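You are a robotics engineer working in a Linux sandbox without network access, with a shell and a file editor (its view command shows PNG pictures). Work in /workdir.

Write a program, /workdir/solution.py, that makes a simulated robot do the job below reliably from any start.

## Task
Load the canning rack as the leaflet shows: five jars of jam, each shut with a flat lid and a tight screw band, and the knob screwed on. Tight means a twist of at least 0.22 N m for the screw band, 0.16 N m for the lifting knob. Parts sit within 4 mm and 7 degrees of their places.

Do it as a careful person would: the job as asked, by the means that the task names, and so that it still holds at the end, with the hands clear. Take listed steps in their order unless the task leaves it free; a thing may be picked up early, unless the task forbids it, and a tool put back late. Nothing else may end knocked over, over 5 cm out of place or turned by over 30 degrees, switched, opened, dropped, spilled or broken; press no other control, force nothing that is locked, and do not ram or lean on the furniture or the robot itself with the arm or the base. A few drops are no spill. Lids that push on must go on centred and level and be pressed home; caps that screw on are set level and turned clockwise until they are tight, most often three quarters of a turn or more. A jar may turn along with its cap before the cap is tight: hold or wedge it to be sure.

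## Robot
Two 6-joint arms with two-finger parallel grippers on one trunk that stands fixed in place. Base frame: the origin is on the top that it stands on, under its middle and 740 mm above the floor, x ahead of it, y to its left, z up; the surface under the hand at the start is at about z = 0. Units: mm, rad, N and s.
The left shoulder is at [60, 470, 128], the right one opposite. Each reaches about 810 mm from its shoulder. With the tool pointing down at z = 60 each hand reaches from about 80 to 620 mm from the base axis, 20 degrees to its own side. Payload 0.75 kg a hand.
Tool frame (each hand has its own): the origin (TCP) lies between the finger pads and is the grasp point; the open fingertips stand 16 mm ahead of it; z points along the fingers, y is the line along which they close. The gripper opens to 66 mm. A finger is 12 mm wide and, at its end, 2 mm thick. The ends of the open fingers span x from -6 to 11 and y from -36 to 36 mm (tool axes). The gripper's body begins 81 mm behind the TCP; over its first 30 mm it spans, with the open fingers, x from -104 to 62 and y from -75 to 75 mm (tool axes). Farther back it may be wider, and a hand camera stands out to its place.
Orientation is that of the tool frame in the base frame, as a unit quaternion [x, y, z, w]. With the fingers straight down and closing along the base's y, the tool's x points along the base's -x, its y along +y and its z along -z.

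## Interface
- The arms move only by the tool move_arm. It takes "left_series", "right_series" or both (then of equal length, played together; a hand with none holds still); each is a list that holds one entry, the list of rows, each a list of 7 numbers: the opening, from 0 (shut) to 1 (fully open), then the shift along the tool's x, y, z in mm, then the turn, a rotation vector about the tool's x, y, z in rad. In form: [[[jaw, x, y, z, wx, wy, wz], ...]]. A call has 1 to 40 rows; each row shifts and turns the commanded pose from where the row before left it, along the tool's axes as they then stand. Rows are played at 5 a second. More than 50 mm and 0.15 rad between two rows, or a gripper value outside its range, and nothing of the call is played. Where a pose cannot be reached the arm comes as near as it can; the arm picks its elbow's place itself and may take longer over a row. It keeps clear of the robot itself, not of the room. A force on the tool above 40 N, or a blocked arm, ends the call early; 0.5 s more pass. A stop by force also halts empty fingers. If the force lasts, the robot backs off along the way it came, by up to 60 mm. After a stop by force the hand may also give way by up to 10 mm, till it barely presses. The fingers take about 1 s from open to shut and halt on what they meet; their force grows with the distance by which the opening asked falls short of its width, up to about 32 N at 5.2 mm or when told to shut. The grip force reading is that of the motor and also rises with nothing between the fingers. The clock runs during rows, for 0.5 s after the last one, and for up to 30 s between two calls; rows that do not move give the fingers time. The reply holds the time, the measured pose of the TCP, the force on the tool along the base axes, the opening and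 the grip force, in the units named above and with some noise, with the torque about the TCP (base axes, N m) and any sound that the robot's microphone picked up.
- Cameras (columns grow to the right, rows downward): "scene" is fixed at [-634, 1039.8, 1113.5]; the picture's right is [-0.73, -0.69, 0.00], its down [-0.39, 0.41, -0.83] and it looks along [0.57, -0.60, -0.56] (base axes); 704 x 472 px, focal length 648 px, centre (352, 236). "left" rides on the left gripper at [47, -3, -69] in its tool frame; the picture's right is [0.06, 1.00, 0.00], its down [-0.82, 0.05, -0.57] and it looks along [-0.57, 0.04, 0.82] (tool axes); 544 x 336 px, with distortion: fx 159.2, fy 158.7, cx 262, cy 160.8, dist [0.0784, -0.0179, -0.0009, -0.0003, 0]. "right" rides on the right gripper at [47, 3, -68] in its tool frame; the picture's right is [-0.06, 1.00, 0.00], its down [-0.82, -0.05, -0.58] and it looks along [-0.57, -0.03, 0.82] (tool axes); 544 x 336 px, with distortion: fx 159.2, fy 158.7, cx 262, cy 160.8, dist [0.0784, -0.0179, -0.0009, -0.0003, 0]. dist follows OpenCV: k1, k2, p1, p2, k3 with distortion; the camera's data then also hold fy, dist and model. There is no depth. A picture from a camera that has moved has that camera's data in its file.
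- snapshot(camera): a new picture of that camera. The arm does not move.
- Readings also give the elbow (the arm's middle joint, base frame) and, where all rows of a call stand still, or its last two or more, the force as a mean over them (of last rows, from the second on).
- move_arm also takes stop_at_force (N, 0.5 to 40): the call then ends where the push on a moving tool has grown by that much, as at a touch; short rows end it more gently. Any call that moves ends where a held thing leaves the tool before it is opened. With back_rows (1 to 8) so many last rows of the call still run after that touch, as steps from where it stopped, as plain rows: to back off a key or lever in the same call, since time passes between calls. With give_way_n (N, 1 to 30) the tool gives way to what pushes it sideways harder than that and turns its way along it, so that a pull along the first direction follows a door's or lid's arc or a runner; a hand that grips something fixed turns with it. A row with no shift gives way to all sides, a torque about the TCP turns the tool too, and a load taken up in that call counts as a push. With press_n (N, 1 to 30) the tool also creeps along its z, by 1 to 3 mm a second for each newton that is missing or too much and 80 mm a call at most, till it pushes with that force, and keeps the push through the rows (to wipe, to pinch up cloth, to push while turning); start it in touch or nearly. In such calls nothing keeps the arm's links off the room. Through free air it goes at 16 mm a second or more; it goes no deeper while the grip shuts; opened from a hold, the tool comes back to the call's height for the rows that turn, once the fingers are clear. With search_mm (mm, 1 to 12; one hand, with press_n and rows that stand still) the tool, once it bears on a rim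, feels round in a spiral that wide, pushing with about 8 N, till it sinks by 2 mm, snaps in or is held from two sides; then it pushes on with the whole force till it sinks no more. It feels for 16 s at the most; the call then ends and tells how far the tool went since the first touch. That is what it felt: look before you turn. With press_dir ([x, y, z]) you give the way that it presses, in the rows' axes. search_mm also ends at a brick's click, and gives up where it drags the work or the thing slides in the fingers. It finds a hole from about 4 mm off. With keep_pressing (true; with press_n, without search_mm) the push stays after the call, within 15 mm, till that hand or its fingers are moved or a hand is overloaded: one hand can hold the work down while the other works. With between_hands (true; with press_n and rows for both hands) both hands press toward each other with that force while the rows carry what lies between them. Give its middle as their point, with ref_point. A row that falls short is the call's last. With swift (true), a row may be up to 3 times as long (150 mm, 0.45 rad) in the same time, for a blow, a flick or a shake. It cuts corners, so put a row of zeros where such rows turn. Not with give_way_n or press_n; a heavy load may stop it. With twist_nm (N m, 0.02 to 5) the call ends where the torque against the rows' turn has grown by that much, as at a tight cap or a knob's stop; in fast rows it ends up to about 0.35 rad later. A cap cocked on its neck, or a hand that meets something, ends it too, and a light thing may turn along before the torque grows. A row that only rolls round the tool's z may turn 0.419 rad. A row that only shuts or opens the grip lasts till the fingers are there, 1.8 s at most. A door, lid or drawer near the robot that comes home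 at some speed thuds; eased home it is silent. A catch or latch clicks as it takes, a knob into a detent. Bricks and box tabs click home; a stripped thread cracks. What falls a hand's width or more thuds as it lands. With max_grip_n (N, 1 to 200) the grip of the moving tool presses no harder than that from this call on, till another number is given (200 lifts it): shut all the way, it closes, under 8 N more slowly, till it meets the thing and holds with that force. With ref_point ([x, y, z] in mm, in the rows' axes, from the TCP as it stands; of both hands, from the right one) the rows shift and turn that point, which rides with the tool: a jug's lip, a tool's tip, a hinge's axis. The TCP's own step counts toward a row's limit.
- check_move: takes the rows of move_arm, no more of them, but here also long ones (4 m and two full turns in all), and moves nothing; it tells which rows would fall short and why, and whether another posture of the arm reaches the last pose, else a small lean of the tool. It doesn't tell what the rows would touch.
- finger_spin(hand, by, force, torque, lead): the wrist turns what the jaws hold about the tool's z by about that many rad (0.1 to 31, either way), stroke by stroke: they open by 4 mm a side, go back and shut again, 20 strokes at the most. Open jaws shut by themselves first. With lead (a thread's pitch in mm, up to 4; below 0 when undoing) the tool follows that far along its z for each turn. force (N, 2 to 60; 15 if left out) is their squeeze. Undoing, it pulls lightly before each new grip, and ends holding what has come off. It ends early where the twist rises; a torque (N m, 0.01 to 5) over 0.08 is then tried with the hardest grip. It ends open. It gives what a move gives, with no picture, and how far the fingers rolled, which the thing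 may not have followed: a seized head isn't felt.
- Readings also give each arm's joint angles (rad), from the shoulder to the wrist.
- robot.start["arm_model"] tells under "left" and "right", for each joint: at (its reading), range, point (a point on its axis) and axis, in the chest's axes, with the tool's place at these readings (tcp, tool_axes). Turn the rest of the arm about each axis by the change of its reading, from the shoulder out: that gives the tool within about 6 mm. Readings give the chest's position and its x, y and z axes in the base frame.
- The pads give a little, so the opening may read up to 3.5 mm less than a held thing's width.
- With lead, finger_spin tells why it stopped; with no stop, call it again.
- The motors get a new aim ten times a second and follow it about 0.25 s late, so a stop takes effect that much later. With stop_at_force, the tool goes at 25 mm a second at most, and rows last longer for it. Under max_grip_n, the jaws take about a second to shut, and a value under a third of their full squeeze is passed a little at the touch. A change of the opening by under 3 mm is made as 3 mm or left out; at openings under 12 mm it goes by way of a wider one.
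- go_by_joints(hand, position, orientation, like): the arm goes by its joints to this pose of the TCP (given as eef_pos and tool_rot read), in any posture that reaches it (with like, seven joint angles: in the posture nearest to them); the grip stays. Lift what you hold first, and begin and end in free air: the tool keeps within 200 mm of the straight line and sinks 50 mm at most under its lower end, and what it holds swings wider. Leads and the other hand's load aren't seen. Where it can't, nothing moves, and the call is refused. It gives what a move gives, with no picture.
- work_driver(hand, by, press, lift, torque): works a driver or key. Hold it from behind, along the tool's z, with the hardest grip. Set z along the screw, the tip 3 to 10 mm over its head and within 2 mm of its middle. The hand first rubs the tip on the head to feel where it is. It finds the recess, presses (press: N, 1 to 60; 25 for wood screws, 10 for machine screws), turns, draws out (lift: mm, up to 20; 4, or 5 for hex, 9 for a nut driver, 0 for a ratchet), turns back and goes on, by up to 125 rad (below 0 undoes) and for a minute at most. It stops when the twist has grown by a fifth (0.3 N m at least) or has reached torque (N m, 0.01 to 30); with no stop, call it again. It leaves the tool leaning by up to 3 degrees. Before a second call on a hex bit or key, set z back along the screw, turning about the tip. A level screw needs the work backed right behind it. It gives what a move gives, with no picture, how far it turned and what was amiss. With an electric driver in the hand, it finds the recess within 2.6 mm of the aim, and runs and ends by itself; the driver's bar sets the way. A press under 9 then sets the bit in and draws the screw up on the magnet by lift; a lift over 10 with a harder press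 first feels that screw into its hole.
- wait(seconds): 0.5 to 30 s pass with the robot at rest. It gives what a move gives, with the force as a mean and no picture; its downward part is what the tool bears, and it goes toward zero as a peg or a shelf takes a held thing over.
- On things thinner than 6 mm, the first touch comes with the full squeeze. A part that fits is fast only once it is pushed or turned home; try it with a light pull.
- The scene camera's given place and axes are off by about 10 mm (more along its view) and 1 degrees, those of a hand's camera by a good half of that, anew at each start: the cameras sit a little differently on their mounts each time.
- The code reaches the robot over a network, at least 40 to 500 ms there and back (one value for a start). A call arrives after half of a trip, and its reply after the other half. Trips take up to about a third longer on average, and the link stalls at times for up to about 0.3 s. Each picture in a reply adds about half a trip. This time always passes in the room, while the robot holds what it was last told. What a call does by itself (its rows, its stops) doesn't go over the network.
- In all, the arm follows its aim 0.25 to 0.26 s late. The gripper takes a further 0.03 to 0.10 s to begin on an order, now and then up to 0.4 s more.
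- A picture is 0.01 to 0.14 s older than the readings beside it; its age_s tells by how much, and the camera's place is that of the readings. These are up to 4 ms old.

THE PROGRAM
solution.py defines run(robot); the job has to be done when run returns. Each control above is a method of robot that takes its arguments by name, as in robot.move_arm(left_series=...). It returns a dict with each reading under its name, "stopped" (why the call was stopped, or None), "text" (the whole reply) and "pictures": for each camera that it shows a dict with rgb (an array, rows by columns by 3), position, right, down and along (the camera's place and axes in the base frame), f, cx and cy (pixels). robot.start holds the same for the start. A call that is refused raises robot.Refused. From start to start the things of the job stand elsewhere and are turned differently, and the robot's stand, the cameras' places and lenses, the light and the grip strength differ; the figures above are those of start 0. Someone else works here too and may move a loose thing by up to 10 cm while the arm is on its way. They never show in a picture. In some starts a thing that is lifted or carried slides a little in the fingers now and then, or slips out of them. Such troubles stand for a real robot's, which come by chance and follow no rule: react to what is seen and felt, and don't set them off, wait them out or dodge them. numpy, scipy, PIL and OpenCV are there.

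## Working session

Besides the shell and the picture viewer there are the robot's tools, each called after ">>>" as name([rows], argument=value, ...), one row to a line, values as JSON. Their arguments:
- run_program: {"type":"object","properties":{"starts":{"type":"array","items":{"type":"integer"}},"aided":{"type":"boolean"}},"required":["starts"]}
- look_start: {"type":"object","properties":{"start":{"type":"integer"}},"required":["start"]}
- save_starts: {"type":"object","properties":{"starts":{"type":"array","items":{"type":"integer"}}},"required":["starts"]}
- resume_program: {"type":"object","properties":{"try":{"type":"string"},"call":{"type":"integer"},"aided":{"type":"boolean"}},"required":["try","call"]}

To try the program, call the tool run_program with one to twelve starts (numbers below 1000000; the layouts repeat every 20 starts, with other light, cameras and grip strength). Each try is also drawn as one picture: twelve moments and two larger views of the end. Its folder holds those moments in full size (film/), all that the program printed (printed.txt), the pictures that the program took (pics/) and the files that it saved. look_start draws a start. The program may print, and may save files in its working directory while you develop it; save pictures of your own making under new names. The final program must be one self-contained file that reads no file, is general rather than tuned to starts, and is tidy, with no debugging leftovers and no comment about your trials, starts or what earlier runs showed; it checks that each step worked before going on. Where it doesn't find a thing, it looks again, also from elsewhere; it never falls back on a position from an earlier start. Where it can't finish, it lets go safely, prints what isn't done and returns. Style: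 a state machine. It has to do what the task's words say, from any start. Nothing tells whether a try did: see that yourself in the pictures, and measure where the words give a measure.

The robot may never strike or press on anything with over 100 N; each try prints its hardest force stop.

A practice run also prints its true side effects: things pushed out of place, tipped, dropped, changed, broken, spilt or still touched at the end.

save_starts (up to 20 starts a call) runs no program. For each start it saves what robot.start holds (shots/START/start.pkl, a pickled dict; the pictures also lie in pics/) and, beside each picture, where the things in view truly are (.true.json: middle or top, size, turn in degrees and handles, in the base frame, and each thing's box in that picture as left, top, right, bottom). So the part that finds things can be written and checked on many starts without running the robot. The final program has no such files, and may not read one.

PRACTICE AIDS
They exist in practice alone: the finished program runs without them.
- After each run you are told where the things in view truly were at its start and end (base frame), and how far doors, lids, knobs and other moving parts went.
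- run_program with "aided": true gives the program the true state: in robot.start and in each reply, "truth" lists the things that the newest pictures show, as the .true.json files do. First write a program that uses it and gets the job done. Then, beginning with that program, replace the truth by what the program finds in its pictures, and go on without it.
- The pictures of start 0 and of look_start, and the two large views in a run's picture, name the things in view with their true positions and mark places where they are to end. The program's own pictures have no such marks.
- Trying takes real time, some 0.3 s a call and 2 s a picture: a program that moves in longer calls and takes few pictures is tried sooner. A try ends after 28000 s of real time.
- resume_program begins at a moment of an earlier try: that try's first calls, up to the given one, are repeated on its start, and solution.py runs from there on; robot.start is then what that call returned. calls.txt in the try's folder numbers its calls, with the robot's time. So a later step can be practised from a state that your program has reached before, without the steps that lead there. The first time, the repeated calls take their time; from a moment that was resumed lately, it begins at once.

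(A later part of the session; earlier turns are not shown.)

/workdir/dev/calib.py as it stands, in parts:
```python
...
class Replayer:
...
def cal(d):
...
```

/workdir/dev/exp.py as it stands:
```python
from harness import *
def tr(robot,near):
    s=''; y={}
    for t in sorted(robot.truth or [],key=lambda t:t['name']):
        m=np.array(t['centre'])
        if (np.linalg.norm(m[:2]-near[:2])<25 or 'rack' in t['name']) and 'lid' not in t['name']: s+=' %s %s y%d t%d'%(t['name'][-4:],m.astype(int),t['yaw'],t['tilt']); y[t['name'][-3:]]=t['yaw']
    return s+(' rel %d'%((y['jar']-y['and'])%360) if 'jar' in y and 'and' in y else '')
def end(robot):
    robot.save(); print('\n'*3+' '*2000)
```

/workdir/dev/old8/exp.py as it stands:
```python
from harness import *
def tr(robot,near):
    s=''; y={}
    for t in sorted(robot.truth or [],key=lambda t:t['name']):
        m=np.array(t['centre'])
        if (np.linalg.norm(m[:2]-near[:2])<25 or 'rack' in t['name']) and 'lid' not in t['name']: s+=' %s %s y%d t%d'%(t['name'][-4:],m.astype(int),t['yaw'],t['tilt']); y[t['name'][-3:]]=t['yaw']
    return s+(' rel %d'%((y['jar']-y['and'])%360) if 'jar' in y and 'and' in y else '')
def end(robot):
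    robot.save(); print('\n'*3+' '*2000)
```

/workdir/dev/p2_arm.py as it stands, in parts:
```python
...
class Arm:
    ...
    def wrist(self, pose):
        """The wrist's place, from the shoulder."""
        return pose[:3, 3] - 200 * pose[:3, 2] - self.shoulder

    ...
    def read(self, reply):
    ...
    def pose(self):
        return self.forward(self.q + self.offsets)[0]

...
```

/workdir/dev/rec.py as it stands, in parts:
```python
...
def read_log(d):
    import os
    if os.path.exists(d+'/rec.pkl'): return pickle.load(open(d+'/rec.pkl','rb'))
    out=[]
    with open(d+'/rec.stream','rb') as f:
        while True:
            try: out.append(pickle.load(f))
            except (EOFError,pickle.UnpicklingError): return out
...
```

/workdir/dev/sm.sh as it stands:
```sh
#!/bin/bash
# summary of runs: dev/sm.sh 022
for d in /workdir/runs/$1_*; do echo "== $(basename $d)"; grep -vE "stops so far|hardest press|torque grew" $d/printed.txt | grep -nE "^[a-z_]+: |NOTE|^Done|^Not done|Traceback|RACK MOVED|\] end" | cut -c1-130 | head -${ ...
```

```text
                                                                                                                                                                                                                                                                                                                                                                                                                                                                                                                                                                                                                                                                                                                                                                                                                                                                                                                                                                                                                                                                                                                                                                                                                                                                                                                                                                         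                                                                                                                                                                                                                                                                                                                                                                                                                                                                                                                                                                                                                                                                                                                                                                                                                                                                                                                                                                                                                                                                                                                                                                                                                         .

start 172: the program ran to its end; ended at 872 s after 539 calls; force stops 0; side effects: none; picture: runs/029_start172/film.png
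truly, at the start (base frame, mm): canning rack middle [330.0, -71.0, 50.0], turned -101.0 degrees; canning jar middle [230.0, -257.0, 41.0], turned 86.0 degrees; flat lid middle [248.0, 113.0, 19.0], turned 88.0 degrees; canning jar middle [316.0, -264.0, 41.0], turned 86.0 degrees; flat lid middle [332.0, 111.0, 19.0], turned 88.0 degrees; canning jar middle [402.0, -270.0, 41.0], turned 86.0 degrees; flat lid middle [416.0, 108.0, 19.0], turned 88.0 degrees; canning jar middle [187.0, -367.0, 41.0], turned -28.0 degrees; flat lid middle [251.0, 195.0, 19.0], turned 88.0 degrees; canning jar middle [300.0, -388.0, 41.0], turned -146.0 degrees; flat lid middle [335.0, 193.0, 19.0], turned 88.0 degrees; screw band middle [253.0, 277.0, 16.0], turned 88.0 degrees; screw band middle [337.0, 275.0, 16.0], turned 88.0 degrees; screw band middle [433.0, 226.0, 16.0], turned 74.0 degrees; screw band middle [256.0, 359.0, 16.0], turned 88.0 degrees; screw band middle [455.0, 355.0, 16.0], turned -144.0 degrees
truly, at the end (base frame, mm): canning rack middle [204.0, -38.0, 50.0], turned -115.0 degrees; canning jar middle [252.0, 13.0, 39.0], turned 125.0 degrees; flat lid middle [269.0, -68.0, 72.0], turned 82.0 degrees; canning jar middle [171.0, 24.0, 39.0], turned 170.0 degrees; flat lid middle [253.0, 12.0, 72.0], turned 157.0 degrees; canning jar middle [268.0, -68.0, 39.0], turned 142.0 degrees; flat lid middle [134.0, -52.0, 72.0], turned 87.0 degrees; canning jar middle [195.0, -106.0, 39.0], turned -159.0 degrees; flat lid middle [196.0, -106.0, 72.0], turned 89.0 degrees; canning jar middle [135.0, -52.0, 39.0], turned -109.0 degrees; flat lid middle [178.0, -25.0, 22.0], turned 113.0 degrees; screw band middle [257.0, 272.0, 16.0], turned 88.0 degrees; screw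 band middle [341.0, 269.0, 16.0], turned 88.0 degrees; screw band middle [436.0, 220.0, 16.0], turned 74.0 degrees; screw band middle [259.0, 354.0, 16.0], turned 88.0 degrees; screw band middle [458.0, 349.0, 16.0], turned -144.0 degrees
                                                                                                                                                                                                                                                                                                                                                                                                                                                                                                                                                                                                                                                                                                                                                                                                                                                                                                                                                                                                                                                                                                                                                                                                                                                                                                                                                                                                                                                                                                                                                                                                                                                                                                                                                                                                                                                                                                                                                                                                                                                                                                                                                                                                                                                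                                                                                                                                                                                                                                                                                                                                                  .

start 174: the program ran to its end; ended at 1330 s after 801 calls; force stops 0; side effects: none; picture: runs/029_start174/film.png
truly, at the start (base frame, mm): canning rack middle [261.0, -72.0, 50.0], turned -97.0 degrees; canning jar middle [116.0, -250.0, 37.0], turned 138.0 degrees; flat lid middle [200.0, 102.0, 19.0], turned 89.0 degrees; canning jar middle [262.0, -251.0, 41.0], turned 90.0 degrees; flat lid middle [284.0, 99.0, 19.0], turned 89.0 degrees; canning jar middle [348.0, -251.0, 41.0], turned 90.0 degrees; flat lid middle [368.0, 97.0, 19.0], turned 89.0 degrees; canning jar middle [177.0, -338.0, 41.0], turned 90.0 degrees; flat lid middle [202.0, 183.0, 19.0], turned 89.0 degrees; canning jar middle [263.0, -337.0, 41.0], turned 90.0 degrees; flat lid middle [286.0, 181.0, 19.0], turned 89.0 degrees; screw band middle [205.0, 255.0, 16.0], turned -85.0 degrees; screw band middle [288.0, 263.0, 16.0], turned 89.0 degrees; screw band middle [395.0, 278.0, 16.0], turned 82.0 degrees; screw band middle [206.0, 347.0, 16.0], turned 89.0 degrees; screw band middle [362.0, 386.0, 14.0], turned -45.0 degrees
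truly, at the end (base frame, mm): canning rack middle [190.0, -60.0, 50.0], turned -116.0 degrees; canning jar middle [121.0, -72.0, 39.0], turned -17.0 degrees; flat lid middle [181.0, -129.0, 72.0], turned -77.0 degrees; canning jar middle [236.0, -10.0, 39.0], turned -16.0 degrees; flat lid middle [252.0, -91.0, 72.0], turned -58.0 degrees; canning jar middle [156.0, 0.0, 39.0], turned 42.0 degrees; flat lid middle [156.0, 0.0, 72.0], turned -63.0 degrees; canning jar middle [180.0, -129.0, 39.0], turned 102.0 degrees; flat lid middle [236.0, -10.0, 72.0], turned -56.0 degrees; canning jar middle [251.0, -90.0, 39.0], turned 33.0 degrees; flat lid middle [121.0, -72.0, 72.0], turned -67.0 degrees; screw band middle [180.0, -129.0, 69.0], turned 3.0 degrees; screw band middle [251.0, -90.0, 69.0], turned -165.0 degrees; screw band middle [121.0, -72.0, 69.0], turned -165.0 degrees; screw band middle [236.0, -10.0, 69.0], turned -175.0 degrees; screw band middle [156.0, 0.0, 69.0], turned 36.0 degrees
                                                                                                                                                                                                                                                                                                                                                                                                                                                                                                                                                                                                                                                                                                                                                                                                                                                                                                                                                                                                                                                                                                                                                                                                                                                                                                                                                                                                                                    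                                                                                                                                                                                                                                                                                                                                                                                                                                                                                                                                                                                                                                                                                                                                                                                                                                                                                                                                                                                                                                                                                                                                                              .

start 175: the program ran to its end; ended at 1355 s after 784 calls; force stops 0; side effects: none; picture: runs/029_start175/film.png
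truly, at the start (base frame, mm): canning rack middle [325.0, -15.0, 50.0], turned -90.0 degrees; canning jar middle [249.0, -170.0, 41.0], turned -53.0 degrees; flat lid middle [243.0, 151.0, 19.0], turned 87.0 degrees; canning jar middle [363.0, -215.0, 41.0], turned 17.0 degrees; flat lid middle [326.0, 147.0, 19.0], turned 87.0 degrees; canning jar middle [344.0, -336.0, 39.0], turned -101.0 degrees; flat lid middle [410.0, 143.0, 19.0], turned 87.0 degrees; canning jar middle [235.0, -346.0, 37.0], turned 22.0 degrees; flat lid middle [247.0, 233.0, 19.0], turned 87.0 degrees; canning jar middle [446.0, -345.0, 37.0], turned 109.0 degrees; flat lid middle [330.0, 229.0, 19.0], turned 87.0 degrees; screw band middle [250.0, 315.0, 16.0], turned 87.0 degrees; screw band middle [334.0, 311.0, 16.0], turned 87.0 degrees; screw band middle [419.0, 340.0, 16.0], turned 133.0 degrees; screw band middle [254.0, 397.0, 16.0], turned 87.0 degrees; screw band middle [338.0, 393.0, 16.0], turned 87.0 degrees
truly, at the end (base frame, mm): canning rack middle [203.0, -54.0, 50.0], turned -118.0 degrees; canning jar middle [253.0, -7.0, 39.0], turned -177.0 degrees; flat lid middle [134.0, -62.0, 72.0], turned -69.0 degrees; canning jar middle [173.0, 8.0, 39.0], turned -46.0 degrees; flat lid middle [192.0, -121.0, 72.0], turned -49.0 degrees; canning jar middle [134.0, -62.0, 39.0], turned 136.0 degrees; flat lid middle [173.0, 8.0, 72.0], turned -57.0 degrees; canning jar middle [265.0, -86.0, 39.0], turned -36.0 degrees; flat lid middle [253.0, -7.0, 72.0], turned -62.0 degrees; canning jar middle [192.0, -121.0, 39.0], turned 37.0 degrees; flat lid middle [265.0, -87.0, 72.0], turned -68.0 degrees; screw band middle [192.0, -121.0, 69.0], turned -155.0 degrees; screw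 band middle [265.0, -86.0, 69.0], turned 179.0 degrees; screw band middle [134.0, -62.0, 69.0], turned -98.0 degrees; screw band middle [253.0, -7.0, 69.0], turned -164.0 degrees; screw band middle [173.0, 8.0, 69.0], turned -168.0 degrees
                                                                                                                                                                                                                                                                                                                                                                                                                                                                                                                                                                                                                                                                                                                                                                                                                                                                                                                                                                                                                                                                                                                                                                                                                                                                                                                                                                                                                                                                                                                                                                                                                                                                                                                                                                                                                                                                                                                                                                                                                                                                                                                                                                                                                                               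                                                                                                                                                                                                                                                                                                                                                   .

start 176: the program ran to its end; ended at 1478 s after 790 calls; force stops 0; side effects: none; picture: runs/029_start176/film.png
truly, at the start (base frame, mm): canning rack middle [226.0, -37.0, 50.0], turned 0.0 degrees; canning jar middle [444.0, -346.0, 37.0], turned -34.0 degrees; flat lid middle [233.0, 164.0, 19.0], turned 83.0 degrees; canning jar middle [315.0, -211.0, 41.0], turned 96.0 degrees; flat lid middle [316.0, 153.0, 19.0], turned 83.0 degrees; canning jar middle [400.0, -203.0, 41.0], turned 96.0 degrees; flat lid middle [399.0, 142.0, 19.0], turned 83.0 degrees; canning jar middle [237.0, -305.0, 41.0], turned 96.0 degrees; flat lid middle [243.0, 245.0, 19.0], turned 83.0 degrees; canning jar middle [354.0, -311.0, 41.0], turned 0.0 degrees; flat lid middle [327.0, 234.0, 19.0], turned 83.0 degrees; screw band middle [264.0, 343.0, 16.0], turned -59.0 degrees; screw band middle [350.0, 348.0, 16.0], turned -6.0 degrees; screw band middle [425.0, 238.0, 16.0], turned 178.0 degrees; screw band middle [345.0, 439.0, 15.0], turned 132.0 degrees; screw band middle [444.0, 376.0, 16.0], turned 173.0 degrees
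truly, at the end (base frame, mm): canning rack middle [200.0, -58.0, 50.0], turned 24.0 degrees; canning jar middle [187.0, -125.0, 39.0], turned -105.0 degrees; flat lid middle [187.0, -125.0, 72.0], turned -93.0 degrees; canning jar middle [252.0, -12.0, 39.0], turned -18.0 degrees; flat lid middle [261.0, -91.0, 72.0], turned -76.0 degrees; canning jar middle [172.0, 5.0, 39.0], turned 31.0 degrees; flat lid middle [172.0, 5.0, 72.0], turned -90.0 degrees; canning jar middle [261.0, -91.0, 39.0], turned 22.0 degrees; flat lid middle [252.0, -12.0, 72.0], turned -71.0 degrees; canning jar middle [131.0, -65.0, 39.0], turned -120.0 degrees; flat lid middle [132.0, -65.0, 72.0], turned -94.0 degrees; screw band middle [187.0, -125.0, 69.0], turned 49.0 degrees; screw band middle [261.0, -91.0, 69.0], turned 24.0 degrees; screw band middle [172.0, 5.0, 69.0], turned -111.0 degrees; screw band middle [252.0, -12.0, 69.0], turned -147.0 degrees; screw band middle [131.0, -65.0, 69.0], turned -80.0 degrees
                                                                                                                                                                                                                                                                                                                                                                                                                                                                                                                                                                                                                                                                                                                                                                                                                                                                                                                                                                                                                                                                                                                                                                                                                                                                                                                                                                                                                                    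                                                                                                                                                                                                                                                                                                                                                                                                                                                                                                                                                                                                                                                                                                                                                                                                                                                                                                                                                                                                                                                                                                                                                              .

start 177: the program ran to its end; ended at 1247 s after 745 calls; force stops 0; side effects: none; picture: runs/029_start177/film.png
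truly, at the start (base frame, mm): canning rack middle [399.0, -15.0, 50.0], turned -91.0 degrees; canning jar middle [239.0, -174.0, 41.0], turned 29.0 degrees; flat lid middle [291.0, 157.0, 19.0], turned 90.0 degrees; canning jar middle [357.0, -208.0, 41.0], turned 86.0 degrees; flat lid middle [375.0, 157.0, 19.0], turned 90.0 degrees; canning jar middle [457.0, -219.0, 41.0], turned 90.0 degrees; flat lid middle [459.0, 157.0, 19.0], turned 90.0 degrees; canning jar middle [242.0, -343.0, 38.0], turned -175.0 degrees; flat lid middle [291.0, 239.0, 19.0], turned 90.0 degrees; canning jar middle [351.0, -294.0, 41.0], turned 86.0 degrees; flat lid middle [375.0, 239.0, 19.0], turned 90.0 degrees; screw band middle [291.0, 321.0, 16.0], turned 90.0 degrees; screw band middle [375.0, 321.0, 16.0], turned 90.0 degrees; screw band middle [468.0, 231.0, 16.0], turned -20.0 degrees; screw band middle [466.0, 437.0, 16.0], turned 26.0 degrees; screw band middle [267.0, 444.0, 13.0], turned 147.0 degrees
truly, at the end (base frame, mm): canning rack middle [200.0, -53.0, 50.0], turned -116.0 degrees; canning jar middle [249.0, -5.0, 39.0], turned -90.0 degrees; flat lid middle [263.0, -85.0, 72.0], turned -58.0 degrees; canning jar middle [168.0, 7.0, 39.0], turned 33.0 degrees; flat lid middle [133.0, -64.0, 72.0], turned -63.0 degrees; canning jar middle [133.0, -64.0, 39.0], turned -40.0 degrees; flat lid middle [250.0, -5.0, 72.0], turned -59.0 degrees; canning jar middle [191.0, -120.0, 39.0], turned 29.0 degrees; flat lid middle [192.0, -120.0, 72.0], turned -52.0 degrees; canning jar middle [263.0, -84.0, 39.0], turned 22.0 degrees; flat lid middle [169.0, 7.0, 72.0], turned -85.0 degrees; screw band middle [191.0, -120.0, 69.0], turned -158.0 degrees; screw band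 middle [263.0, -84.0, 69.0], turned 172.0 degrees; screw band middle [133.0, -64.0, 69.0], turned 77.0 degrees; screw band middle [249.0, -5.0, 69.0], turned 135.0 degrees; screw band middle [168.0, 7.0, 69.0], turned -138.0 degrees
                                                                                                                                                                                                                                                                                                                                                                                                                                                                                                                                                                                                                                                                                                                                                                                                                                                                                                                                                                                                                                                                                                                                                                                                                                                                                                                                                                                                                                                                                                                                                                                                                                                                                                                                                                                                                                                                                                                                                                                                                                                                                                                                                                                                                                                      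                                                                                                                                                                                                                                                                                                                                            .

start 179: the program ran to its end; ended at 1665 s after 1027 calls; force stops 0; side effects: none; picture: runs/029_start179/film.png
truly, at the start (base frame, mm): canning rack middle [313.0, -57.0, 50.0], turned -90.0 degrees; canning jar middle [234.0, -230.0, 41.0], turned 33.0 degrees; flat lid middle [247.0, 109.0, 19.0], turned 94.0 degrees; canning jar middle [312.0, -258.0, 41.0], turned 81.0 degrees; flat lid middle [331.0, 114.0, 19.0], turned 94.0 degrees; canning jar middle [397.0, -271.0, 41.0], turned 81.0 degrees; flat lid middle [415.0, 119.0, 19.0], turned 94.0 degrees; canning jar middle [196.0, -362.0, 41.0], turned 104.0 degrees; flat lid middle [242.0, 190.0, 19.0], turned 94.0 degrees; canning jar middle [346.0, -386.0, 41.0], turned -14.0 degrees; flat lid middle [325.0, 196.0, 19.0], turned 94.0 degrees; screw band middle [236.0, 272.0, 16.0], turned 94.0 degrees; screw band middle [320.0, 278.0, 16.0], turned 94.0 degrees; screw band middle [450.0, 234.0, 15.0], turned 57.0 degrees; screw band middle [230.0, 380.0, 16.0], turned -177.0 degrees; screw band middle [315.0, 359.0, 16.0], turned 94.0 degrees
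truly, at the end (base frame, mm): canning rack middle [209.0, -30.0, 50.0], turned -110.0 degrees; canning jar middle [253.0, 24.0, 39.0], turned -47.0 degrees; flat lid middle [275.0, -54.0, 72.0], turned 84.0 degrees; canning jar middle [170.0, 26.0, 39.0], turned 36.0 degrees; flat lid middle [143.0, -51.0, 72.0], turned -132.0 degrees; canning jar middle [275.0, -54.0, 39.0], turned 137.0 degrees; flat lid middle [252.0, 24.0, 72.0], turned -44.0 degrees; canning jar middle [143.0, -50.0, 39.0], turned -101.0 degrees; flat lid middle [170.0, 26.0, 72.0], turned -43.0 degrees; canning jar middle [206.0, -100.0, 39.0], turned -80.0 degrees; flat lid middle [206.0, -100.0, 72.0], turned -51.0 degrees; screw band middle [206.0, -100.0, 69.0], turned -143.0 degrees; screw band middle [275.0, -54.0, 69.0], turned -68.0 degrees; screw band middle [170.0, 26.0, 69.0], turned 159.0 degrees; screw band middle [253.0, 24.0, 69.0], turned -52.0 degrees; screw band middle [143.0, -50.0, 69.0], turned 107.0 degrees
                                                                                                                                                                                                                                                                                                                                                                                                                                                                                                                                                                                                                                                                                                                                                                                                                                                                                                                                                                                                                                                                                                                                                                                                                                                                                                                                                                                                                                 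                                                                                                                                                                                                                                                                                                                                                                                                                                                                                                                                                                                                                                                                                                                                                                                                                                                                                                                                                                                                                                                                                                                                                                 .

start 180: the program ran to its end; ended at 1469 s after 789 calls; force stops 0; side effects: none; picture: runs/029_start180/film.png
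truly, at the start (base frame, mm): canning rack middle [404.0, -63.0, 50.0], turned -89.0 degrees; canning jar middle [288.0, -244.0, 41.0], turned 36.0 degrees; flat lid middle [291.0, 107.0, 19.0], turned 90.0 degrees; canning jar middle [383.0, -258.0, 41.0], turned 93.0 degrees; flat lid middle [375.0, 107.0, 19.0], turned 90.0 degrees; canning jar middle [492.0, -278.0, 41.0], turned -81.0 degrees; flat lid middle [459.0, 107.0, 19.0], turned 90.0 degrees; canning jar middle [302.0, -349.0, 41.0], turned 93.0 degrees; flat lid middle [291.0, 189.0, 19.0], turned 90.0 degrees; canning jar middle [388.0, -344.0, 41.0], turned 93.0 degrees; flat lid middle [375.0, 189.0, 19.0], turned 90.0 degrees; screw band middle [326.0, 266.0, 16.0], turned 90.0 degrees; screw band middle [510.0, 205.0, 13.0], turned 21.0 degrees; screw band middle [451.0, 306.0, 16.0], turned -166.0 degrees; screw band middle [461.0, 401.0, 13.0], turned -116.0 degrees; screw band middle [304.0, 370.0, 16.0], turned -16.0 degrees
truly, at the end (base frame, mm): canning rack middle [211.0, -38.0, 50.0], turned -115.0 degrees; canning jar middle [259.0, 11.0, 39.0], turned -45.0 degrees; flat lid middle [275.0, -68.0, 72.0], turned -51.0 degrees; canning jar middle [177.0, 23.0, 39.0], turned 143.0 degrees; canning jar middle [204.0, -106.0, 39.0], turned -155.0 degrees; canning jar middle [275.0, -68.0, 39.0], turned 45.0 degrees; flat lid middle [203.0, -106.0, 72.0], turned -42.0 degrees; canning jar middle [144.0, -50.0, 39.0], turned 9.0 degrees; screw band middle [275.0, -68.0, 69.0], turned -180.0 degrees; screw band middle [259.0, 11.0, 69.0], turned 144.0 degrees; screw band middle [144.0, -50.0, 69.0], turned -66.0 degrees; screw band middle [177.0, 23.0, 69.0], turned -36.0 degrees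; screw band middle [204.0, -106.0, 69.0], turned 44.0 degrees; lifting knob middle [211.0, -38.0, 105.0], turned -120.0 degrees; jar board middle [387.0, -300.0, 4.0], turned -87.0 degrees; lid board middle [375.0, 230.0, 8.0], turned -90.0 degrees
                                                                                                                                                                                                                                                                                                                                                                                                                                                                                                                                                                                                                                                                                                                                                                                                                                                                                                                                                                                                                                                                                                                                                                                                                                                                                                                                                                                                                                                                                                                                                                                                                                                                                                                                                                                                                                                                                                                                                                                                                                                                                                                                                                                                                                      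                                                                                                                                                                                                                                                                                                                                                            .

start 182: the program ran to its end; ended at 1173 s after 607 calls; force stops 0; side effects: none; picture: runs/029_start182/film.png
truly, at the start (base frame, mm): canning rack middle [361.0, -67.0, 50.0], turned -87.0 degrees; canning jar middle [254.0, -260.0, 41.0], turned 153.0 degrees; flat lid middle [301.0, 101.0, 19.0], turned 93.0 degrees; canning jar middle [367.0, -250.0, 41.0], turned 95.0 degrees; flat lid middle [385.0, 105.0, 19.0], turned 93.0 degrees; canning jar middle [484.0, -291.0, 41.0], turned 39.0 degrees; flat lid middle [469.0, 109.0, 19.0], turned 93.0 degrees; canning jar middle [290.0, -344.0, 41.0], turned 95.0 degrees; flat lid middle [297.0, 183.0, 19.0], turned 93.0 degrees; canning jar middle [400.0, -388.0, 39.0], turned 57.0 degrees; flat lid middle [381.0, 187.0, 19.0], turned 93.0 degrees; screw band middle [293.0, 265.0, 16.0], turned 93.0 degrees; screw band middle [377.0, 269.0, 16.0], turned 93.0 degrees; screw band middle [493.0, 255.0, 16.0], turned -99.0 degrees; screw band middle [289.0, 347.0, 16.0], turned 93.0 degrees; screw band middle [373.0, 351.0, 16.0], turned 93.0 degrees
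truly, at the end (base frame, mm): canning rack middle [197.0, -34.0, 50.0], turned -113.0 degrees; canning jar middle [243.0, 20.0, 39.0], turned 175.0 degrees; flat lid middle [270.0, -167.0, 6.0], turned -106.0 degrees; canning jar middle [161.0, 24.0, 39.0], turned 173.0 degrees; flat lid middle [296.0, -130.0, 6.0], turned -8.0 degrees; canning jar middle [131.0, -50.0, 39.0], turned 86.0 degrees; flat lid middle [189.0, -103.0, 75.0], turned 76.0 degrees; canning jar middle [263.0, -61.0, 39.0], turned -161.0 degrees; flat lid middle [256.0, -136.0, 6.0], turned 91.0 degrees; canning jar middle [191.0, -105.0, 40.0], turned 170.0 degrees; flat lid middle [212.0, -60.0, 9.0], turned 112.0 degrees; screw band middle [293.0, 265.0, 16.0], turned 93.0 degrees; screw band middle [377.0, 269.0, 16.0], turned 93.0 degrees; screw band middle [493.0, 255.0, 16.0], turned -99.0 degrees; screw band middle [289.0, 347.0, 16.0], turned 93.0 degrees; screw band middle [373.0, 351.0, 16.0], turned 93.0 degrees
                                                                                                                                                                                                                                                                                                                                                                                                                                                                                                                                                                                                                                                                                                                                                                                                                                                                                                                                                                                                                                                                                                                                                                                                                                                                                                                                                                                                                                      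                                                                                                                                                                                                                                                                                                                                                                                                                                                                                                                                                                                                                                                                                                                                                                                                                                                                                                                                                                                                                                                                                                                                                            .

start 187: the program ran to its end; ended at 482 s after 303 calls; force stops 0; side effects: none; picture: runs/029_start187/film.png
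truly, at the start (base frame, mm): canning rack middle [325.0, -65.0, 50.0], turned -90.0 degrees; canning jar middle [233.0, -224.0, 41.0], turned 124.0 degrees; flat lid middle [238.0, 107.0, 19.0], turned 88.0 degrees; canning jar middle [335.0, -242.0, 41.0], turned 92.0 degrees; flat lid middle [322.0, 104.0, 19.0], turned 88.0 degrees; canning jar middle [446.0, -219.0, 41.0], turned 176.0 degrees; flat lid middle [406.0, 100.0, 19.0], turned 88.0 degrees; canning jar middle [199.0, -365.0, 38.0], turned -142.0 degrees; flat lid middle [242.0, 189.0, 19.0], turned 88.0 degrees; canning jar middle [384.0, -366.0, 41.0], turned 69.0 degrees; flat lid middle [326.0, 186.0, 19.0], turned 88.0 degrees; screw band middle [245.0, 271.0, 16.0], turned 88.0 degrees; screw band middle [329.0, 268.0, 16.0], turned 88.0 degrees; screw band middle [413.0, 279.0, 16.0], turned -151.0 degrees; screw band middle [218.0, 394.0, 12.0], turned -47.0 degrees; screw band middle [337.0, 390.0, 15.0], turned 128.0 degrees
truly, at the end (base frame, mm): canning rack middle [209.0, -41.0, 50.0], turned -113.0 degrees; canning jar middle [255.0, 10.0, 39.0], turned 137.0 degrees; flat lid middle [238.0, 107.0, 19.0], turned 88.0 degrees; canning jar middle [175.0, 18.0, 39.0], turned -174.0 degrees; flat lid middle [322.0, 104.0, 19.0], turned 88.0 degrees; canning jar middle [274.0, -69.0, 39.0], turned -132.0 degrees; flat lid middle [406.0, 100.0, 19.0], turned 88.0 degrees; canning jar middle [199.0, -365.0, 38.0], turned -142.0 degrees; flat lid middle [242.0, 189.0, 19.0], turned 88.0 degrees; canning jar middle [142.0, -56.0, 39.0], turned 119.0 degrees; flat lid middle [326.0, 186.0, 19.0], turned 88.0 degrees; screw band middle [245.0, 271.0, 16.0], turned 88.0 degrees; screw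 band middle [329.0, 268.0, 16.0], turned 88.0 degrees; screw band middle [413.0, 279.0, 16.0], turned -151.0 degrees; screw band middle [218.0, 394.0, 12.0], turned -47.0 degrees; screw band middle [337.0, 390.0, 15.0], turned 128.0 degrees
                                                                                                                                                                                                                                                                                                                                                                                                                                                                                                                                                                                                                                                                                                                                                                                                                                                                                                                                                                                                                                                                                                                                                                                                                                                                                                                                                                                                                                                                                                                                                                                                                                                                                                                                                                                                                                                                                                                                                                                                                                                                                                                                                                                                                                              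                                                                                                                                                                                                                                                                                                                                                    .
```

```bash
cd /workdir; dev/sm.sh 029 9 | cut -c1-120
```

```text
== 029_start168
9:    NOTE 50 stopped in row 10 (right hand): the held thing left the tool; the commanded pose is now the measured one
10:fetch_rack: the right arm stopped on its way: stopped in row 10 (right hand): the held thing left the tool; the comma
19:    RACK MOVED [-82.34  28.52   0.     0.     0.    -0.24]
22:    RACK MOVED [-59.13 -41.95   0.     0.     0.    -0.  ]
23:fetch_rack: the rack isn't where it was
132:place: the jar doesn't go into its place
165:    NOTE 245 stopped in row 21 (right hand): the held thing left the tool; the commanded pose is now the measured on
166:place: the right arm stopped on its way: stopped in row 21 (right hand): the held thing left the tool; the commanded
650:Done: five jars are shut tight in the rack, and the knob is screwed on.
== 029_start169
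438:tighten: a band didn't come tight
568:Done: five jars are shut tight in the rack, and the knob is screwed on.
569:[869] end [5, 5, 5, 5, 5] 5
== 029_start171
5:fit_arms: the sightings of the rack don't agree
67:pick: the right arm can't reach [ 200. -329.   97.]
499:Done: five jars are shut tight in the rack, and the knob is screwed on.
500:[787] end [5, 5, 5, 5, 5] 5
== 029_start172
2:    NOTE 2 head pan, tilt: [-0.108, 0.988]
3:    NOTE 4 head pan, tilt: [-0.108, 0.988]
4:    NOTE 6 head pan, tilt: [-0.108, 0.988]
5:    NOTE 8 head pan, tilt: [-0.108, 0.988]
6:    NOTE 10 head pan, tilt: [-0.108, 0.988]
7:    NOTE 12 head pan, tilt: [-0.108, 0.988]
9:    NOTE 13 head pan, tilt: [-0.108, 0.988]
10:    NOTE 14 head pan, tilt: [-0.108, 0.988]
11:    NOTE 16 head pan, tilt: [-0.108, 0.988]
== 029_start174
89:pick: the right arm can't reach [ 184. -332.   97.]
122:pick: the right arm can't reach [ 178. -332.  119.]
129:pick: the right arm can't reach [ 183. -333.  113.]
527:Done: five jars are shut tight in the rack, and the knob is screwed on.
528:[801] end [5, 5, 5, 5, 5] 5
== 029_start175
7:    RACK MOVED [-88.97 -12.23  -0.     0.     0.     0.01]
502:Done: five jars are shut tight in the rack, and the knob is screwed on.
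503:[784] end [5, 5, 5, 5, 5] 5
== 029_start176
11:    RACK MOVED [ 0.9  -3.76  0.68 -0.    0.   -0.49]
12:fetch_rack: the rack isn't where it was to go
287:pick: the band isn't where it was seen
509:Done: five jars are shut tight in the rack, and the knob is screwed on.
510:[790] end [5, 5, 5, 5, 5] 5
== 029_start177
482:Done: five jars are shut tight in the rack, and the knob is screwed on.
483:[745] end [5, 5, 5, 5, 5] 5
== 029_start179
259:place: the band doesn't go into its place
473:tighten: a band didn't come tight
480:run_down: the right fingers shut to 7 mm on a thing of 57 mm
487:    RACK MOVED [ 4.18 11.86 -0.    0.    0.    0.12]
494:run_down: a band doesn't show
534:tighten: a band didn't come tight
563:tighten: a band didn't come tight
570:run_down: the right fingers shut to 0 mm on a thing of 57 mm
656:Done: five jars are shut tight in the rack, and the knob is screwed on.
== 029_start180
308:pick: the band isn't where it was seen
501:Done: five jars are shut tight in the rack, and the knob is screwed on.
502:[789] end [5, 5, 5, 5, 5] 5
== 029_start182
186:    NOTE 271 stopped in row 4 (left hand): the held thing left the tool; the commanded pose is now the measured one
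187:place: the left arm stopped on its way: stopped in row 4 (left hand): the held thing left the tool; the commanded po
220:    NOTE 310 stopped in row 3 (left hand): the held thing left the tool; the commanded pose is now the measured one
221:place: the left arm stopped on its way: stopped in row 3 (left hand): the held thing left the tool; the commanded po
261:pick: the lid isn't where it was seen
285:    NOTE 386 stopped in row 4 (left hand): the held thing left the tool; the commanded pose is now the measured one
286:place: the left arm stopped on its way: stopped in row 4 (left hand): the held thing left the tool; the commanded po
293:recover: the lid slipped out of the fingers
313:pick: the lid isn't where it was seen
== 029_start187
88:pick: the right arm can't reach [ 184. -366.   94.]
121:pick: the right arm can't reach [ 184. -365.   94.]
130:pick: the right arm can't reach [ 183. -364.   94.]
139:pick: the right arm can't reach [ 184. -364.   94.]
148:pick: the right arm can't reach [ 184. -364.   94.]
158:pick: the right arm can't reach [ 183. -365.   94.]
167:pick: the right arm can't reach [ 184. -364.   94.]
176:pick: the right arm can't reach [ 183. -364.   94.]
185:pick: the right arm can't reach [ 184. -366.   94.]
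```

```bash
cd /workdir && cat dev/pr.sh; grep -vE "stops so far|hardest press|torque grew" runs/029_start182/printed.txt | sed -n '160,235p' | tr -s ' ' | cut -c1-150
```

```text
#!/bin/bash
# dev/pr.sh RUNDIR from to  (line numbers as in sm.sh)
grep -vE "stops so far|hardest press|torque grew" /workdir/runs/$1/printed.txt | sed -n "$2,$3p" | cut -c1-170
 inch [-0.22 -1.29 5.84]
 inch [ 1.3 0.21 -4.86]
 down 1.5 [1.92 0.26 1.77] [-2.6, 13.8, 1.4]
[244] inspect lid 4 t=441
 placed [ 203.2 -101.2 76.5] [ 1.59 4.65 -0.13 -0. -0. ] 0.12 0.71 jam 0.263
 badly [ 215.4 -106.1 85.9] [13.8 -0.31 9.27 -0.13 0.31] 0.48 0.99
 placed [ 213.1 -103.7 77.4] [11.46 2.13 0.81 0. -0.01] 0.31 0.87 jam 0.259
 badly [ 213.8 -102.4 89. ] [12.16 3.44 12.4 -0.09 0.4 ] 0.60 0.99
 placed [ 205.1 -102.1 76.9] [ 3.52 3.72 0.31 0. -0.01] 0.33 0.59 jam 0.386
 badly [ 216.4 -105.6 79. ] [14.76 0.22 2.4 -0.09 0.14] 0.39 0.96
 placed [ 215.5 -103.7 77.5] [13.88 2.12 0.88 -0. 0. ] 0.36 0.97 jam 0.183
 badly [ 215.2 -100.9 87.9] [13.53 4.94 11.28 -0.22 0.42] 0.63 0.99
[255] plan lid 4 t=457
[255] find lid 4 t=457
 guess [311.26 100.34 22.1 ] [-0.01 0. 1. ] 0.32 -0.9735218760291088
[257] pick lid 4 t=461
 near [311.6 98.6 21. ] [0.01 0. 1. ] 0.81 1.00 0.32
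 inch [-0.03 0.07 0.01]
 at [-1.11 -0.42 -0.62] [ 0. -0.01 -0.02]
 held [ 0.3 0.1 10.4] [-0.32 0.01 -0.95] 0.76 was [ 0.3 0. 10.5] [-0.31 0.01 -0.95] 49.0
[265] place lid 4 t=474
 carry [ 65. 97. 106. 106. 106. 106. 127.] 0.0
 held [ 0.3 0.3 12. ] [-0.27 0.01 -0.96] 0.90 was [ 0.3 0.1 10.4] [-0.32 0.01 -0.95] 49.0
 rack 21 [ 0.45 -2.05 2.04 -0. 0. 0. ]
 inch [ 1.44 -0.06 4.45]
 inch [ 1.25 -1.07 5.87]
 NOTE 271 stopped in row 4 (left hand): the held thing left the tool; the commanded pose is now the measured one
place: the left arm stopped on its way: stopped in row 4 (left hand): the held thing left the tool; the commanded pose is now the measured one
 TROUBLE
[271] recover lid 4 t=488
[275] inspect lid 4 t=494
 placed [205.2 -99.2 77.2] [ 3.58 6.66 0.55 -0.01 -0.01] 0.50 0.38 jam 0.578
 badly [217.6 -99. 79.1] [16.01 6.85 2.53 -0.36 -0.09] 0.56 0.30
 placed [208.5 -95.4 76.7] [ 6.92 10.39 0.08 -0.01 -0. ] 0.54 0.18 jam 0.436
 badly [217.7 -99. 76.4] [16.12 6.86 -0.24 -0.23 0.19] 0.60 0.16
 placed [205.6 -98.8 76.8] [ 4.03 6.99 0.23 0. -0. ] 0.30 0.23 jam 0.495
 badly [218.4 -99.8 74.5] [16.81 6.06 -2.11 -0.29 -0.07] 0.67 0.23
 placed [ 211. -103. 77.5] [ 9.41 2.83 0.87 -0. 0. ] 0.20 0.12 jam 0.401
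 badly [214.3 -97.9 75.5] [12.73 7.92 -1.08 -0.13 -0.09] 0.58 0.11
[286] plan lid 4 t=512
[286] seek lid 4 t=512
 rack 55 [ 1.41 -1.08 1.36 0. 0. 0. ]
 rack 0 None
[290] find lid 4 t=525
 guess [396.24 101.81 20.56] [-0. -0.02 1. ] 0.32 -0.8304483355726738
[292] pick lid 4 t=529
 near [395.3 102. 21.1] [0.02 0.01 1. ] 0.73 1.00 0.32
 inch [-0.65 -0.44 0.52]
 inch [ 0.25 0.59 -0.11]
 inch [-0.5 -0.01 -0.44]
 inch [ 0.05 0.86 -0.2 ]
 at [ 0.21 -1.02 0.93] [-0.01 -0. -0. ]
 held [ 1.9 -0. 12.7] [-0.29 -0. -0.96] 0.79 was [ 1.4 0. 11.6] [-0.32 -0. -0.95] 49.0
[303] place lid 4 t=546
 carry [ 64. 52. 51. 76. 107. 107. 107. 118.] 0.0
 held [ 1.7 0.2 13.3] [-0.28 0. -0.96] 0.92 was [ 1.9 -0. 12.7] [-0.29 -0. -0.96] 49.0
 rack 17 [ 0.55 -2.36 2.01 -0. 0. 0. ]
 inch [1.78 0.55 3.53]
 inch [ 2.16 -1.67 4.84]
 inch [1.78 0.02 2.02]
 NOTE 310 stopped in row 3 (left hand): the held thing left the tool; the commanded pose is now the measured one
place: the left arm stopped on its way: stopped in row 3 (left hand): the held thing left the tool; the commanded pose is now the measured one
 TROUBLE
[310] recover lid 4 t=562
[314] inspect lid 4 t=569
 placed [205.2 -97.9 77.3] [ 3.57 7.9 0.66 -0.01 -0.01] 0.21 0.30 jam 0.525
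 badly [ 218.6 -101.4 75.1] [17. 4.4 -1.54 -0.26 -0.08] 0.68 0.19
 placed [209. -96.7 77.3] [ 7.37 9.08 0.7 -0. -0. ] 0.35 0.20 jam 0.448
 badly [ 218.9 -101.5 75.4] [17.27 4.35 -1.19 -0.24 0.14] 0.62 0.17
 placed [203.5 -98.5 77.1] [ 1.9 7.27 0.47 -0.01 -0.01] 0.21 0.57 jam 0.296
 badly [217.8 -98.2 78.1] [16.14 7.66 1.46 -0.18 -0.01] 0.49 0.80
 placed [ 211.1 -103.3 77.2] [ 9.45 2.53 0.61 -0. -0. ] 0.21 0.72 jam 0.122
 badly [211.7 -96.9 80.9] [10.06 8.96 4.27 -0.13 -0.4 ] 0.49 0.71
[325] plan lid 4 t=586
[325] seek lid 4 t=586
 rack 56 [ 1.32 -1.35 1.29 -0. -0. 0. ]
```

```bash
cd /workdir && grep -vE "stops so far|hardest press|torque grew|head pan" runs/029_start172/printed.txt | grep -nE "^[a-z_]+: |NOTE|^Done|^Not done|RACK MOVED" | cut -c1-140 | head; grep -vE "stops so far|hardest press|torque grew|head pan" runs/029_start172/printed.txt | grep -B22 -A16 -m1 -E "^(place|pick): " | tr -s ' ' | cut -c1-150
```

```text
192:    NOTE 277 stopped in row 7 (left hand): the held thing left the tool; the commanded pose is now the measured one
193:place: the left arm stopped on its way: stopped in row 7 (left hand): the held thing left the tool; the commanded pose is now the measur
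210:pick: the left fingers shut to 0 mm on a thing of 50 mm
226:    NOTE 317 stopped in row 26 (left hand): the held thing left the tool; the commanded pose is now the measured one
227:place: the left arm stopped on its way: stopped in row 26 (left hand): the held thing left the tool; the commanded pose is now the measu
278:find: no loose lid is to be seen within reach
283:find: no loose lid is to be seen within reach
288:find: no loose lid is to be seen within reach
293:find: no loose lid is to be seen within reach
298:find: no loose lid is to be seen within reach
 rack 38 [ 1.11 0.76 -0.05 0. -0. -0. ]
 inch [-0.91 1.14 -2.24]
 inch [ 0.65 1.09 -1.58]
 inch [-1.09 -0.72 -0.1 ]
 inch [-0.81 -0.29 0.68]
 down 1.5 [1.44 0.08 2.6 ] [-0.2, 1.8, 3.8]
[262] inspect lid 0 t=386
 placed [270.3 -61.8 76. ] [-0.89 1.54 1.58 -0.03 -0.01] 0.71 1.00 jam 0.000
[263] plan lid 0 t=386
[263] find lid 3 t=386
 guess [332.23 113.77 21.78] [-0.01 -0.02 1. ] 0.0 -0.9184496033771831
[265] pick lid 3 t=388
 near [333.4 113.1 22.3] [ 0.01 -0.02 1. ] 0.96 1.00 0.0
 inch [ 0.73 0.83 -0.66]
 inch [ 0.37 1.05 -0.79]
 inch [ 1.09 1.68 -0.44]
 inch [3.18 1.69 0.53]
 at [1.67 1.37 1.6 ] [-0.03 0.03 0.04]
 held [ 2.2 -0.1 12.8] [-0.02 -0.06 -1. ] 0.90 was [ 2.5 0. 12.3] [-0.01 -0.05 -1. ] 48.8
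[276] place lid 3 t=402
 carry [ 65. 79. 108. 108. 117. 131. 130. 136.] 0.0
 NOTE 277 stopped in row 7 (left hand): the held thing left the tool; the commanded pose is now the measured one
place: the left arm stopped on its way: stopped in row 7 (left hand): the held thing left the tool; the commanded pose is now the measured one
 TROUBLE
[277] recover lid 3 t=405
[281] plan lid 3 t=410
[281] seek lid 3 t=410
 rack 14 [ 0.75 1.59 0.03 -0. 0. -0. ]
 rack 41 [ 0.84 0.63 0.33 -0. -0. -0. ]
[285] find lid 3 t=420
 guess [309.41 47.79 11.81] [-0. -0.01 1. ] 0.0 -2.4374076219433984
[287] pick lid 3 t=425
 near [313.8 48.2 5.9] [0.19 0.02 0.98] 0.76 0.93 0.0
 near [313.8 48.1 5.4] [0.15 0.06 0.99] 0.81 0.91 0.0
 inch [-1.04 1.01 0.28]
 inch [-0.45 0.81 2.25]
 inch [0.1 0.67 3.34]
 inch [0.72 0.03 4.77]
 at [ 1.72 -0.75 6.95] [-0.01 -0.01 0.01]
```

```bash
cd /workdir && grep -vE "stops so far|hardest press|torque grew" runs/029_start182/printed.txt | sed -n '139,164p' | tr -s ' ' | cut -c1-150; grep -E "offsets|misfit" runs/029_start182/printed.txt runs/029_start172/printed.txt | cut -c1-220; grep -n "^24[0-4]\|^23[6-9]" runs/029_start182/calls.txt | cut -c1-150; ls runs/029_start182/pics | sed -n '85,100p' | tr '\n' ' '; cat dev/pics.py
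```

```text
 rack 34 [ 0.28 -1.99 1.84 -0. -0. 0. ]
 inch [-0.52 0.73 -3.44]
 inch [ 1.58 -0.6 -2.48]
 inch [-0.59 0.69 -1.71]
 down 1.5 [ 1.7 -2.33 4.87] [-0.5, 2.8, 2.2]
[223] inspect lid 4 t=403
 placed [ 205.3 -109. 78.7] [ 3.67 -3.17 2.06 -0.04 -0.01] 0.88 1.00 jam 0.004
 badly [ 205.4 -108.9 78.6] [ 3.73 -3.12 1.99 -0.06 -0. ] 0.86 1.00
[224] pick lid 4 t=403
 near [ 204.5 -109.8 77.5] [-0.03 0.04 1. ] 0.81 0.72 0.32
 inch [-0.77 -0.8 0.83]
 inch [-0.11 -0.52 0.17]
 inch [-0.06 -0.66 1.45]
 inch [ 0.15 0.74 -1.28]
 at [-0.24 -2.14 -1.36] [-0. 0. -0.]
 held [4.2 1.1 9.1] [-0.23 -0.06 -0.97] 0.92 was [3.6 0. 8.2] [-0.32 -0. -0.95] 51.4
[235] place lid 4 t=424
 carry [133. 135. 136.] 0.0
 held [4.7 0.1 9.5] [-0.24 -0.06 -0.97] 0.90 was [4.2 1.1 9.1] [-0.23 -0.06 -0.97] 48.7
 rack 23 [ 0.59 -2.21 2.03 -0. -0. 0.01]
 inch [-0.63 -0.94 5.06]
 inch [-0.22 -1.29 5.84]
 inch [ 1.3 0.21 -4.86]
 down 1.5 [1.92 0.26 1.77] [-2.6, 13.8, 1.4]
[244] inspect lid 4 t=441
 placed [ 203.2 -101.2 76.5] [ 1.59 4.65 -0.13 -0. -0. ] 0.12 0.71 jam 0.263
runs/029_start182/printed.txt:    misfit [0.35 0.79 0.44 0.52 0.73 0.29 0.53 0.36 0.25 0.24]
runs/029_start182/printed.txt:    offsets [-0.48  0.05  0.42  2.35 -4.08  0.36 -1.14 -0.12  0.41  1.32 -2.03 -1.44] 10 [371.6  -69.48   0.  ]
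runs/029_start172/printed.txt:    misfit [0.81 0.57 1.05 0.33 0.31 0.49 0.71 0.59 0.33 0.42]
runs/029_start172/printed.txt:    offsets [-0.36 -0.18  0.09 -0.35  0.55  1.89 -0.17 -0.08  0.12  1.75 -1.63 -0.47] 10 [332.7  -68.89   0.  ]
236:236 427.3 s move_arm
237:237 427.6 s snapshot
238:238 430.0 s move_arm
239:239 431.6 s move_arm
240:240 433.3 s move_arm
241:241 435.4 s move_arm
242:242 436.8 s move_arm
243:243 439.0 s move_arm
244:244 441.1 s move_arm
176_right.json 176_right.png 188_right.json 188_right.png 190_right.json 190_right.png 193_right.json 193_right.png 200_right.json 200_right.png 203_right.json 203_right.png 212_right.json 212_right.png 217_left.json 217_left.png """pics.py dir from to [cols] [scale]: sheet of the snapshots"""
import sys; sys.path.insert(0,'/workdir/dev')
from rec import *; from sheet import sheet
d=sys.argv[1]; R=[tuple(map(int,r.split('-'))) for r in sys.argv[2].split(',')]; ims=[];lab=[]
for n,k,r in read_log('/workdir/runs/'+d)[1:]:
    if n=='snapshot' and any(a<=k['n']<=b for a,b in R): ims.append(r['pictures'][k['camera']]['rgb']); lab.append('%d %s'%(k['n'],k['tag']))
sheet(ims,'/workdir/v/a.png',int(sys.argv[3]) if len(sys.argv)>3 else 3,float(sys.argv[4]) if len(sys.argv)>4 else 1.0,labels=lab)
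```

```bash
cd /workdir && grep -vE "stops so far|hardest press|torque grew" runs/029_start182/printed.txt | sed -n '120,139p' | tr -s ' ' | cut -c1-150; cat > /tmp/a.py <<'EOF'
import sys; sys.path.insert(0,'/workdir/dev')
from calib import *
d='029_start182'; c,rack=cal(d); log=read_log('/workdir/runs/'+d); job=Job(Replayer(log))
for k,h in job.hands.items(): h.offsets,h.mount,h.cast=c[k]
h=job.left; cmd=None
for name,k,r in log[1:]:
    if 'time' in r and name!='snapshot':
        h.read(r)
        if 215<=k['n']<=223 or 236<=k['n']<=244: 
            rows=np.array(k['left_series'][0]) if 'left_series' in k else np.zeros((1,7))
            print(k['n'],len(rows),rows[:,1:4].sum(0),h.pose[:3,3],np.round(h.q,4).tolist(),r['left_contact_force'],round(np.linalg.norm(h.wrist(h.pose))),[l for l in r['text'].splitlines() if not l.startswith(('left','right','chest','time','stops so','hardest'))])
EOF
python3 /tmp/a.py
```

```text
[180] sight_rims lid 4 t=329
 look jar [273.4 -64. 73. ] [ 0.28 -1.08 0.99 -0.02 -0.01] 0.98 0.99
 look jar [254.4 17.1 72.8] [-0.53 -1.35 0.78 -0.01 -0. ] 0.95 1.00
 look jar [172.6 22.3 73.4] [-0.16 -1.81 1.38 -0.01 -0.01] 0.90 1.00
 look jar [141.1 -51.8 74.3] [-0.25 -2.05 2.25 -0.02 0. ] 0.92 0.97
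 look jar [ 201.6 -105.8 74.1] [ 0.51 -0.67 2.12 -0.02 -0.01] 1.00 0.98
[199] plan lid 4 t=358
[199] find lid 4 t=358
 guess [307.41 180.36 24.06] [0.04 0.02 1. ] 0.32 -0.8635021090172483
[204] pick lid 4 t=368
 near [308.1 180.8 20.7] [ 0.01 -0.01 1. ] 0.93 1.00 0.32
 inch [-0.05 1.04 0.49]
 inch [-0.23 0.48 0.05]
 inch [ 0.13 -0.07 0.66]
 at [-0.14 0.18 0.65] [-0.01 0.01 0.01]
 held [-0.4 -0.1 11.7] [-0.26 -0.02 -0.96] 0.88 was [-0.8 0. 10.7] [-0.31 -0.02 -0.95] 49.0
[214] place lid 4 t=383
 carry [ 62. 53. 66. 98. 106. 106. 106. 106. 128.] 0.0
 held [-0.6 0. 12. ] [-0.26 -0.02 -0.96] 0.85 was [-0.4 -0.1 11.7] [-0.26 -0.02 -0.96] 49.0
 rack 34 [ 0.28 -1.99 1.84 -0. -0. 0. ]
215 28 [-203.11 -237.77  -33.6 ] [ 199.6  -101.13  134.79] [1.3505, 0.6844, 0.862, -0.0748, 1.3957, 0.2082] [-4.2, 19.2, -5.0] 572 []
217 5 [ 3.58  2.2  18.46] [ 200.75 -101.53  103.41] [1.3494, 0.6738, 0.9898, -0.0786, 1.2567, 0.2114] [4.1, -22.1, 0.6] 558 []
218 4 [ 6.33 -2.32 22.93] [ 199.95 -101.64   94.3 ] [1.3503, 0.6894, 0.9898, -0.0771, 1.2546, 0.2199] [-3.6, 15.1, -1.4] 558 []
219 3 [-0.63  0.91  1.42] [ 202.01 -102.91   93.24] [1.3479, 0.6942, 0.9857, -0.0788, 1.2498, 0.2158] [-0.6, 0.3, 1.6] 558 []
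220 3 [ 2.13 -2.15 -0.25] [ 200.02 -101.77   92.76] [1.348, 0.6975, 0.979, -0.0697, 1.2651, 0.2217] [0.8, -2.1, 2.1] 559 []
221 3 [-3.51  0.76  1.84] [ 202.16 -104.61   92.59] [1.3477, 0.701, 0.9758, -0.0767, 1.2513, 0.2232] [-0.5, 2.8, 2.2] 560 []
222 5 [ -6.93   0.11 -13.74] [ 203.31 -106.81   96.8 ] [1.3477, 0.7019, 0.9619, -0.08, 1.2549, 0.223] [0.5, -0.1, -2.6] 561 []
223 5 [-13.45   2.09 -43.29] [ 202.63 -109.36  151.69] [1.3501, 0.6949, 0.7942, -0.079, 1.4142, 0.223] [-4.5, 19.8, -5.5] 578 []
236 9 [ 1.76 -3.08  2.87] [ 202.63 -108.06  140.82] [1.3316, 0.7433, 0.7331, -0.0241, 1.4785, 0.1918] [-4.9, 21.6, -6.0] 584 []
238 5 [ 6.11 -0.33 23.36] [ 200.33 -107.02  103.1 ] [1.3381, 0.7159, 0.9113, -0.0335, 1.3123, 0.19] [5.8, -23.2, 1.6] 567 []
239 4 [ 4.86  1.4  24.06] [ 201.05 -108.34  101.55] [1.3389, 0.7172, 0.9153, -0.0379, 1.3002, 0.1898] [-5.0, 14.5, 5.7] 566 []
240 4 [2.99 1.06 5.76] [ 201.47 -108.76  100.33] [1.3385, 0.7241, 0.906, -0.0384, 1.3068, 0.1903] [-1.7, 6.2, 10.9] 567 []
241 4 [1.41 0.44 5.25] [ 202.95 -107.66   88.28] [1.3385, 0.7497, 0.8953, -0.0473, 1.318, 0.1899] [0.5, -2.2, 7.2] 568 []
242 3 [-2.09 -2.67 -1.65] [ 203.73 -107.62   88.21] [1.3338, 0.7531, 0.889, -0.0368, 1.3237, 0.1881] [-2.6, 13.8, 1.4] 569 []
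243 5 [ -5.52   2.83 -11.68] [ 204.32 -109.61   90.08] [1.3332, 0.7536, 0.8833, -0.0351, 1.3192, 0.1869] [-0.2, -4.5, 0.7] 570 []
244 6 [-11.18  -0.08 -48.2 ] [ 205.38 -111.01  143.64] [1.3319, 0.7639, 0.6863, -0.035, 1.5014, 0.1901] [-5.6, 21.6, -5.6] 587 []
```

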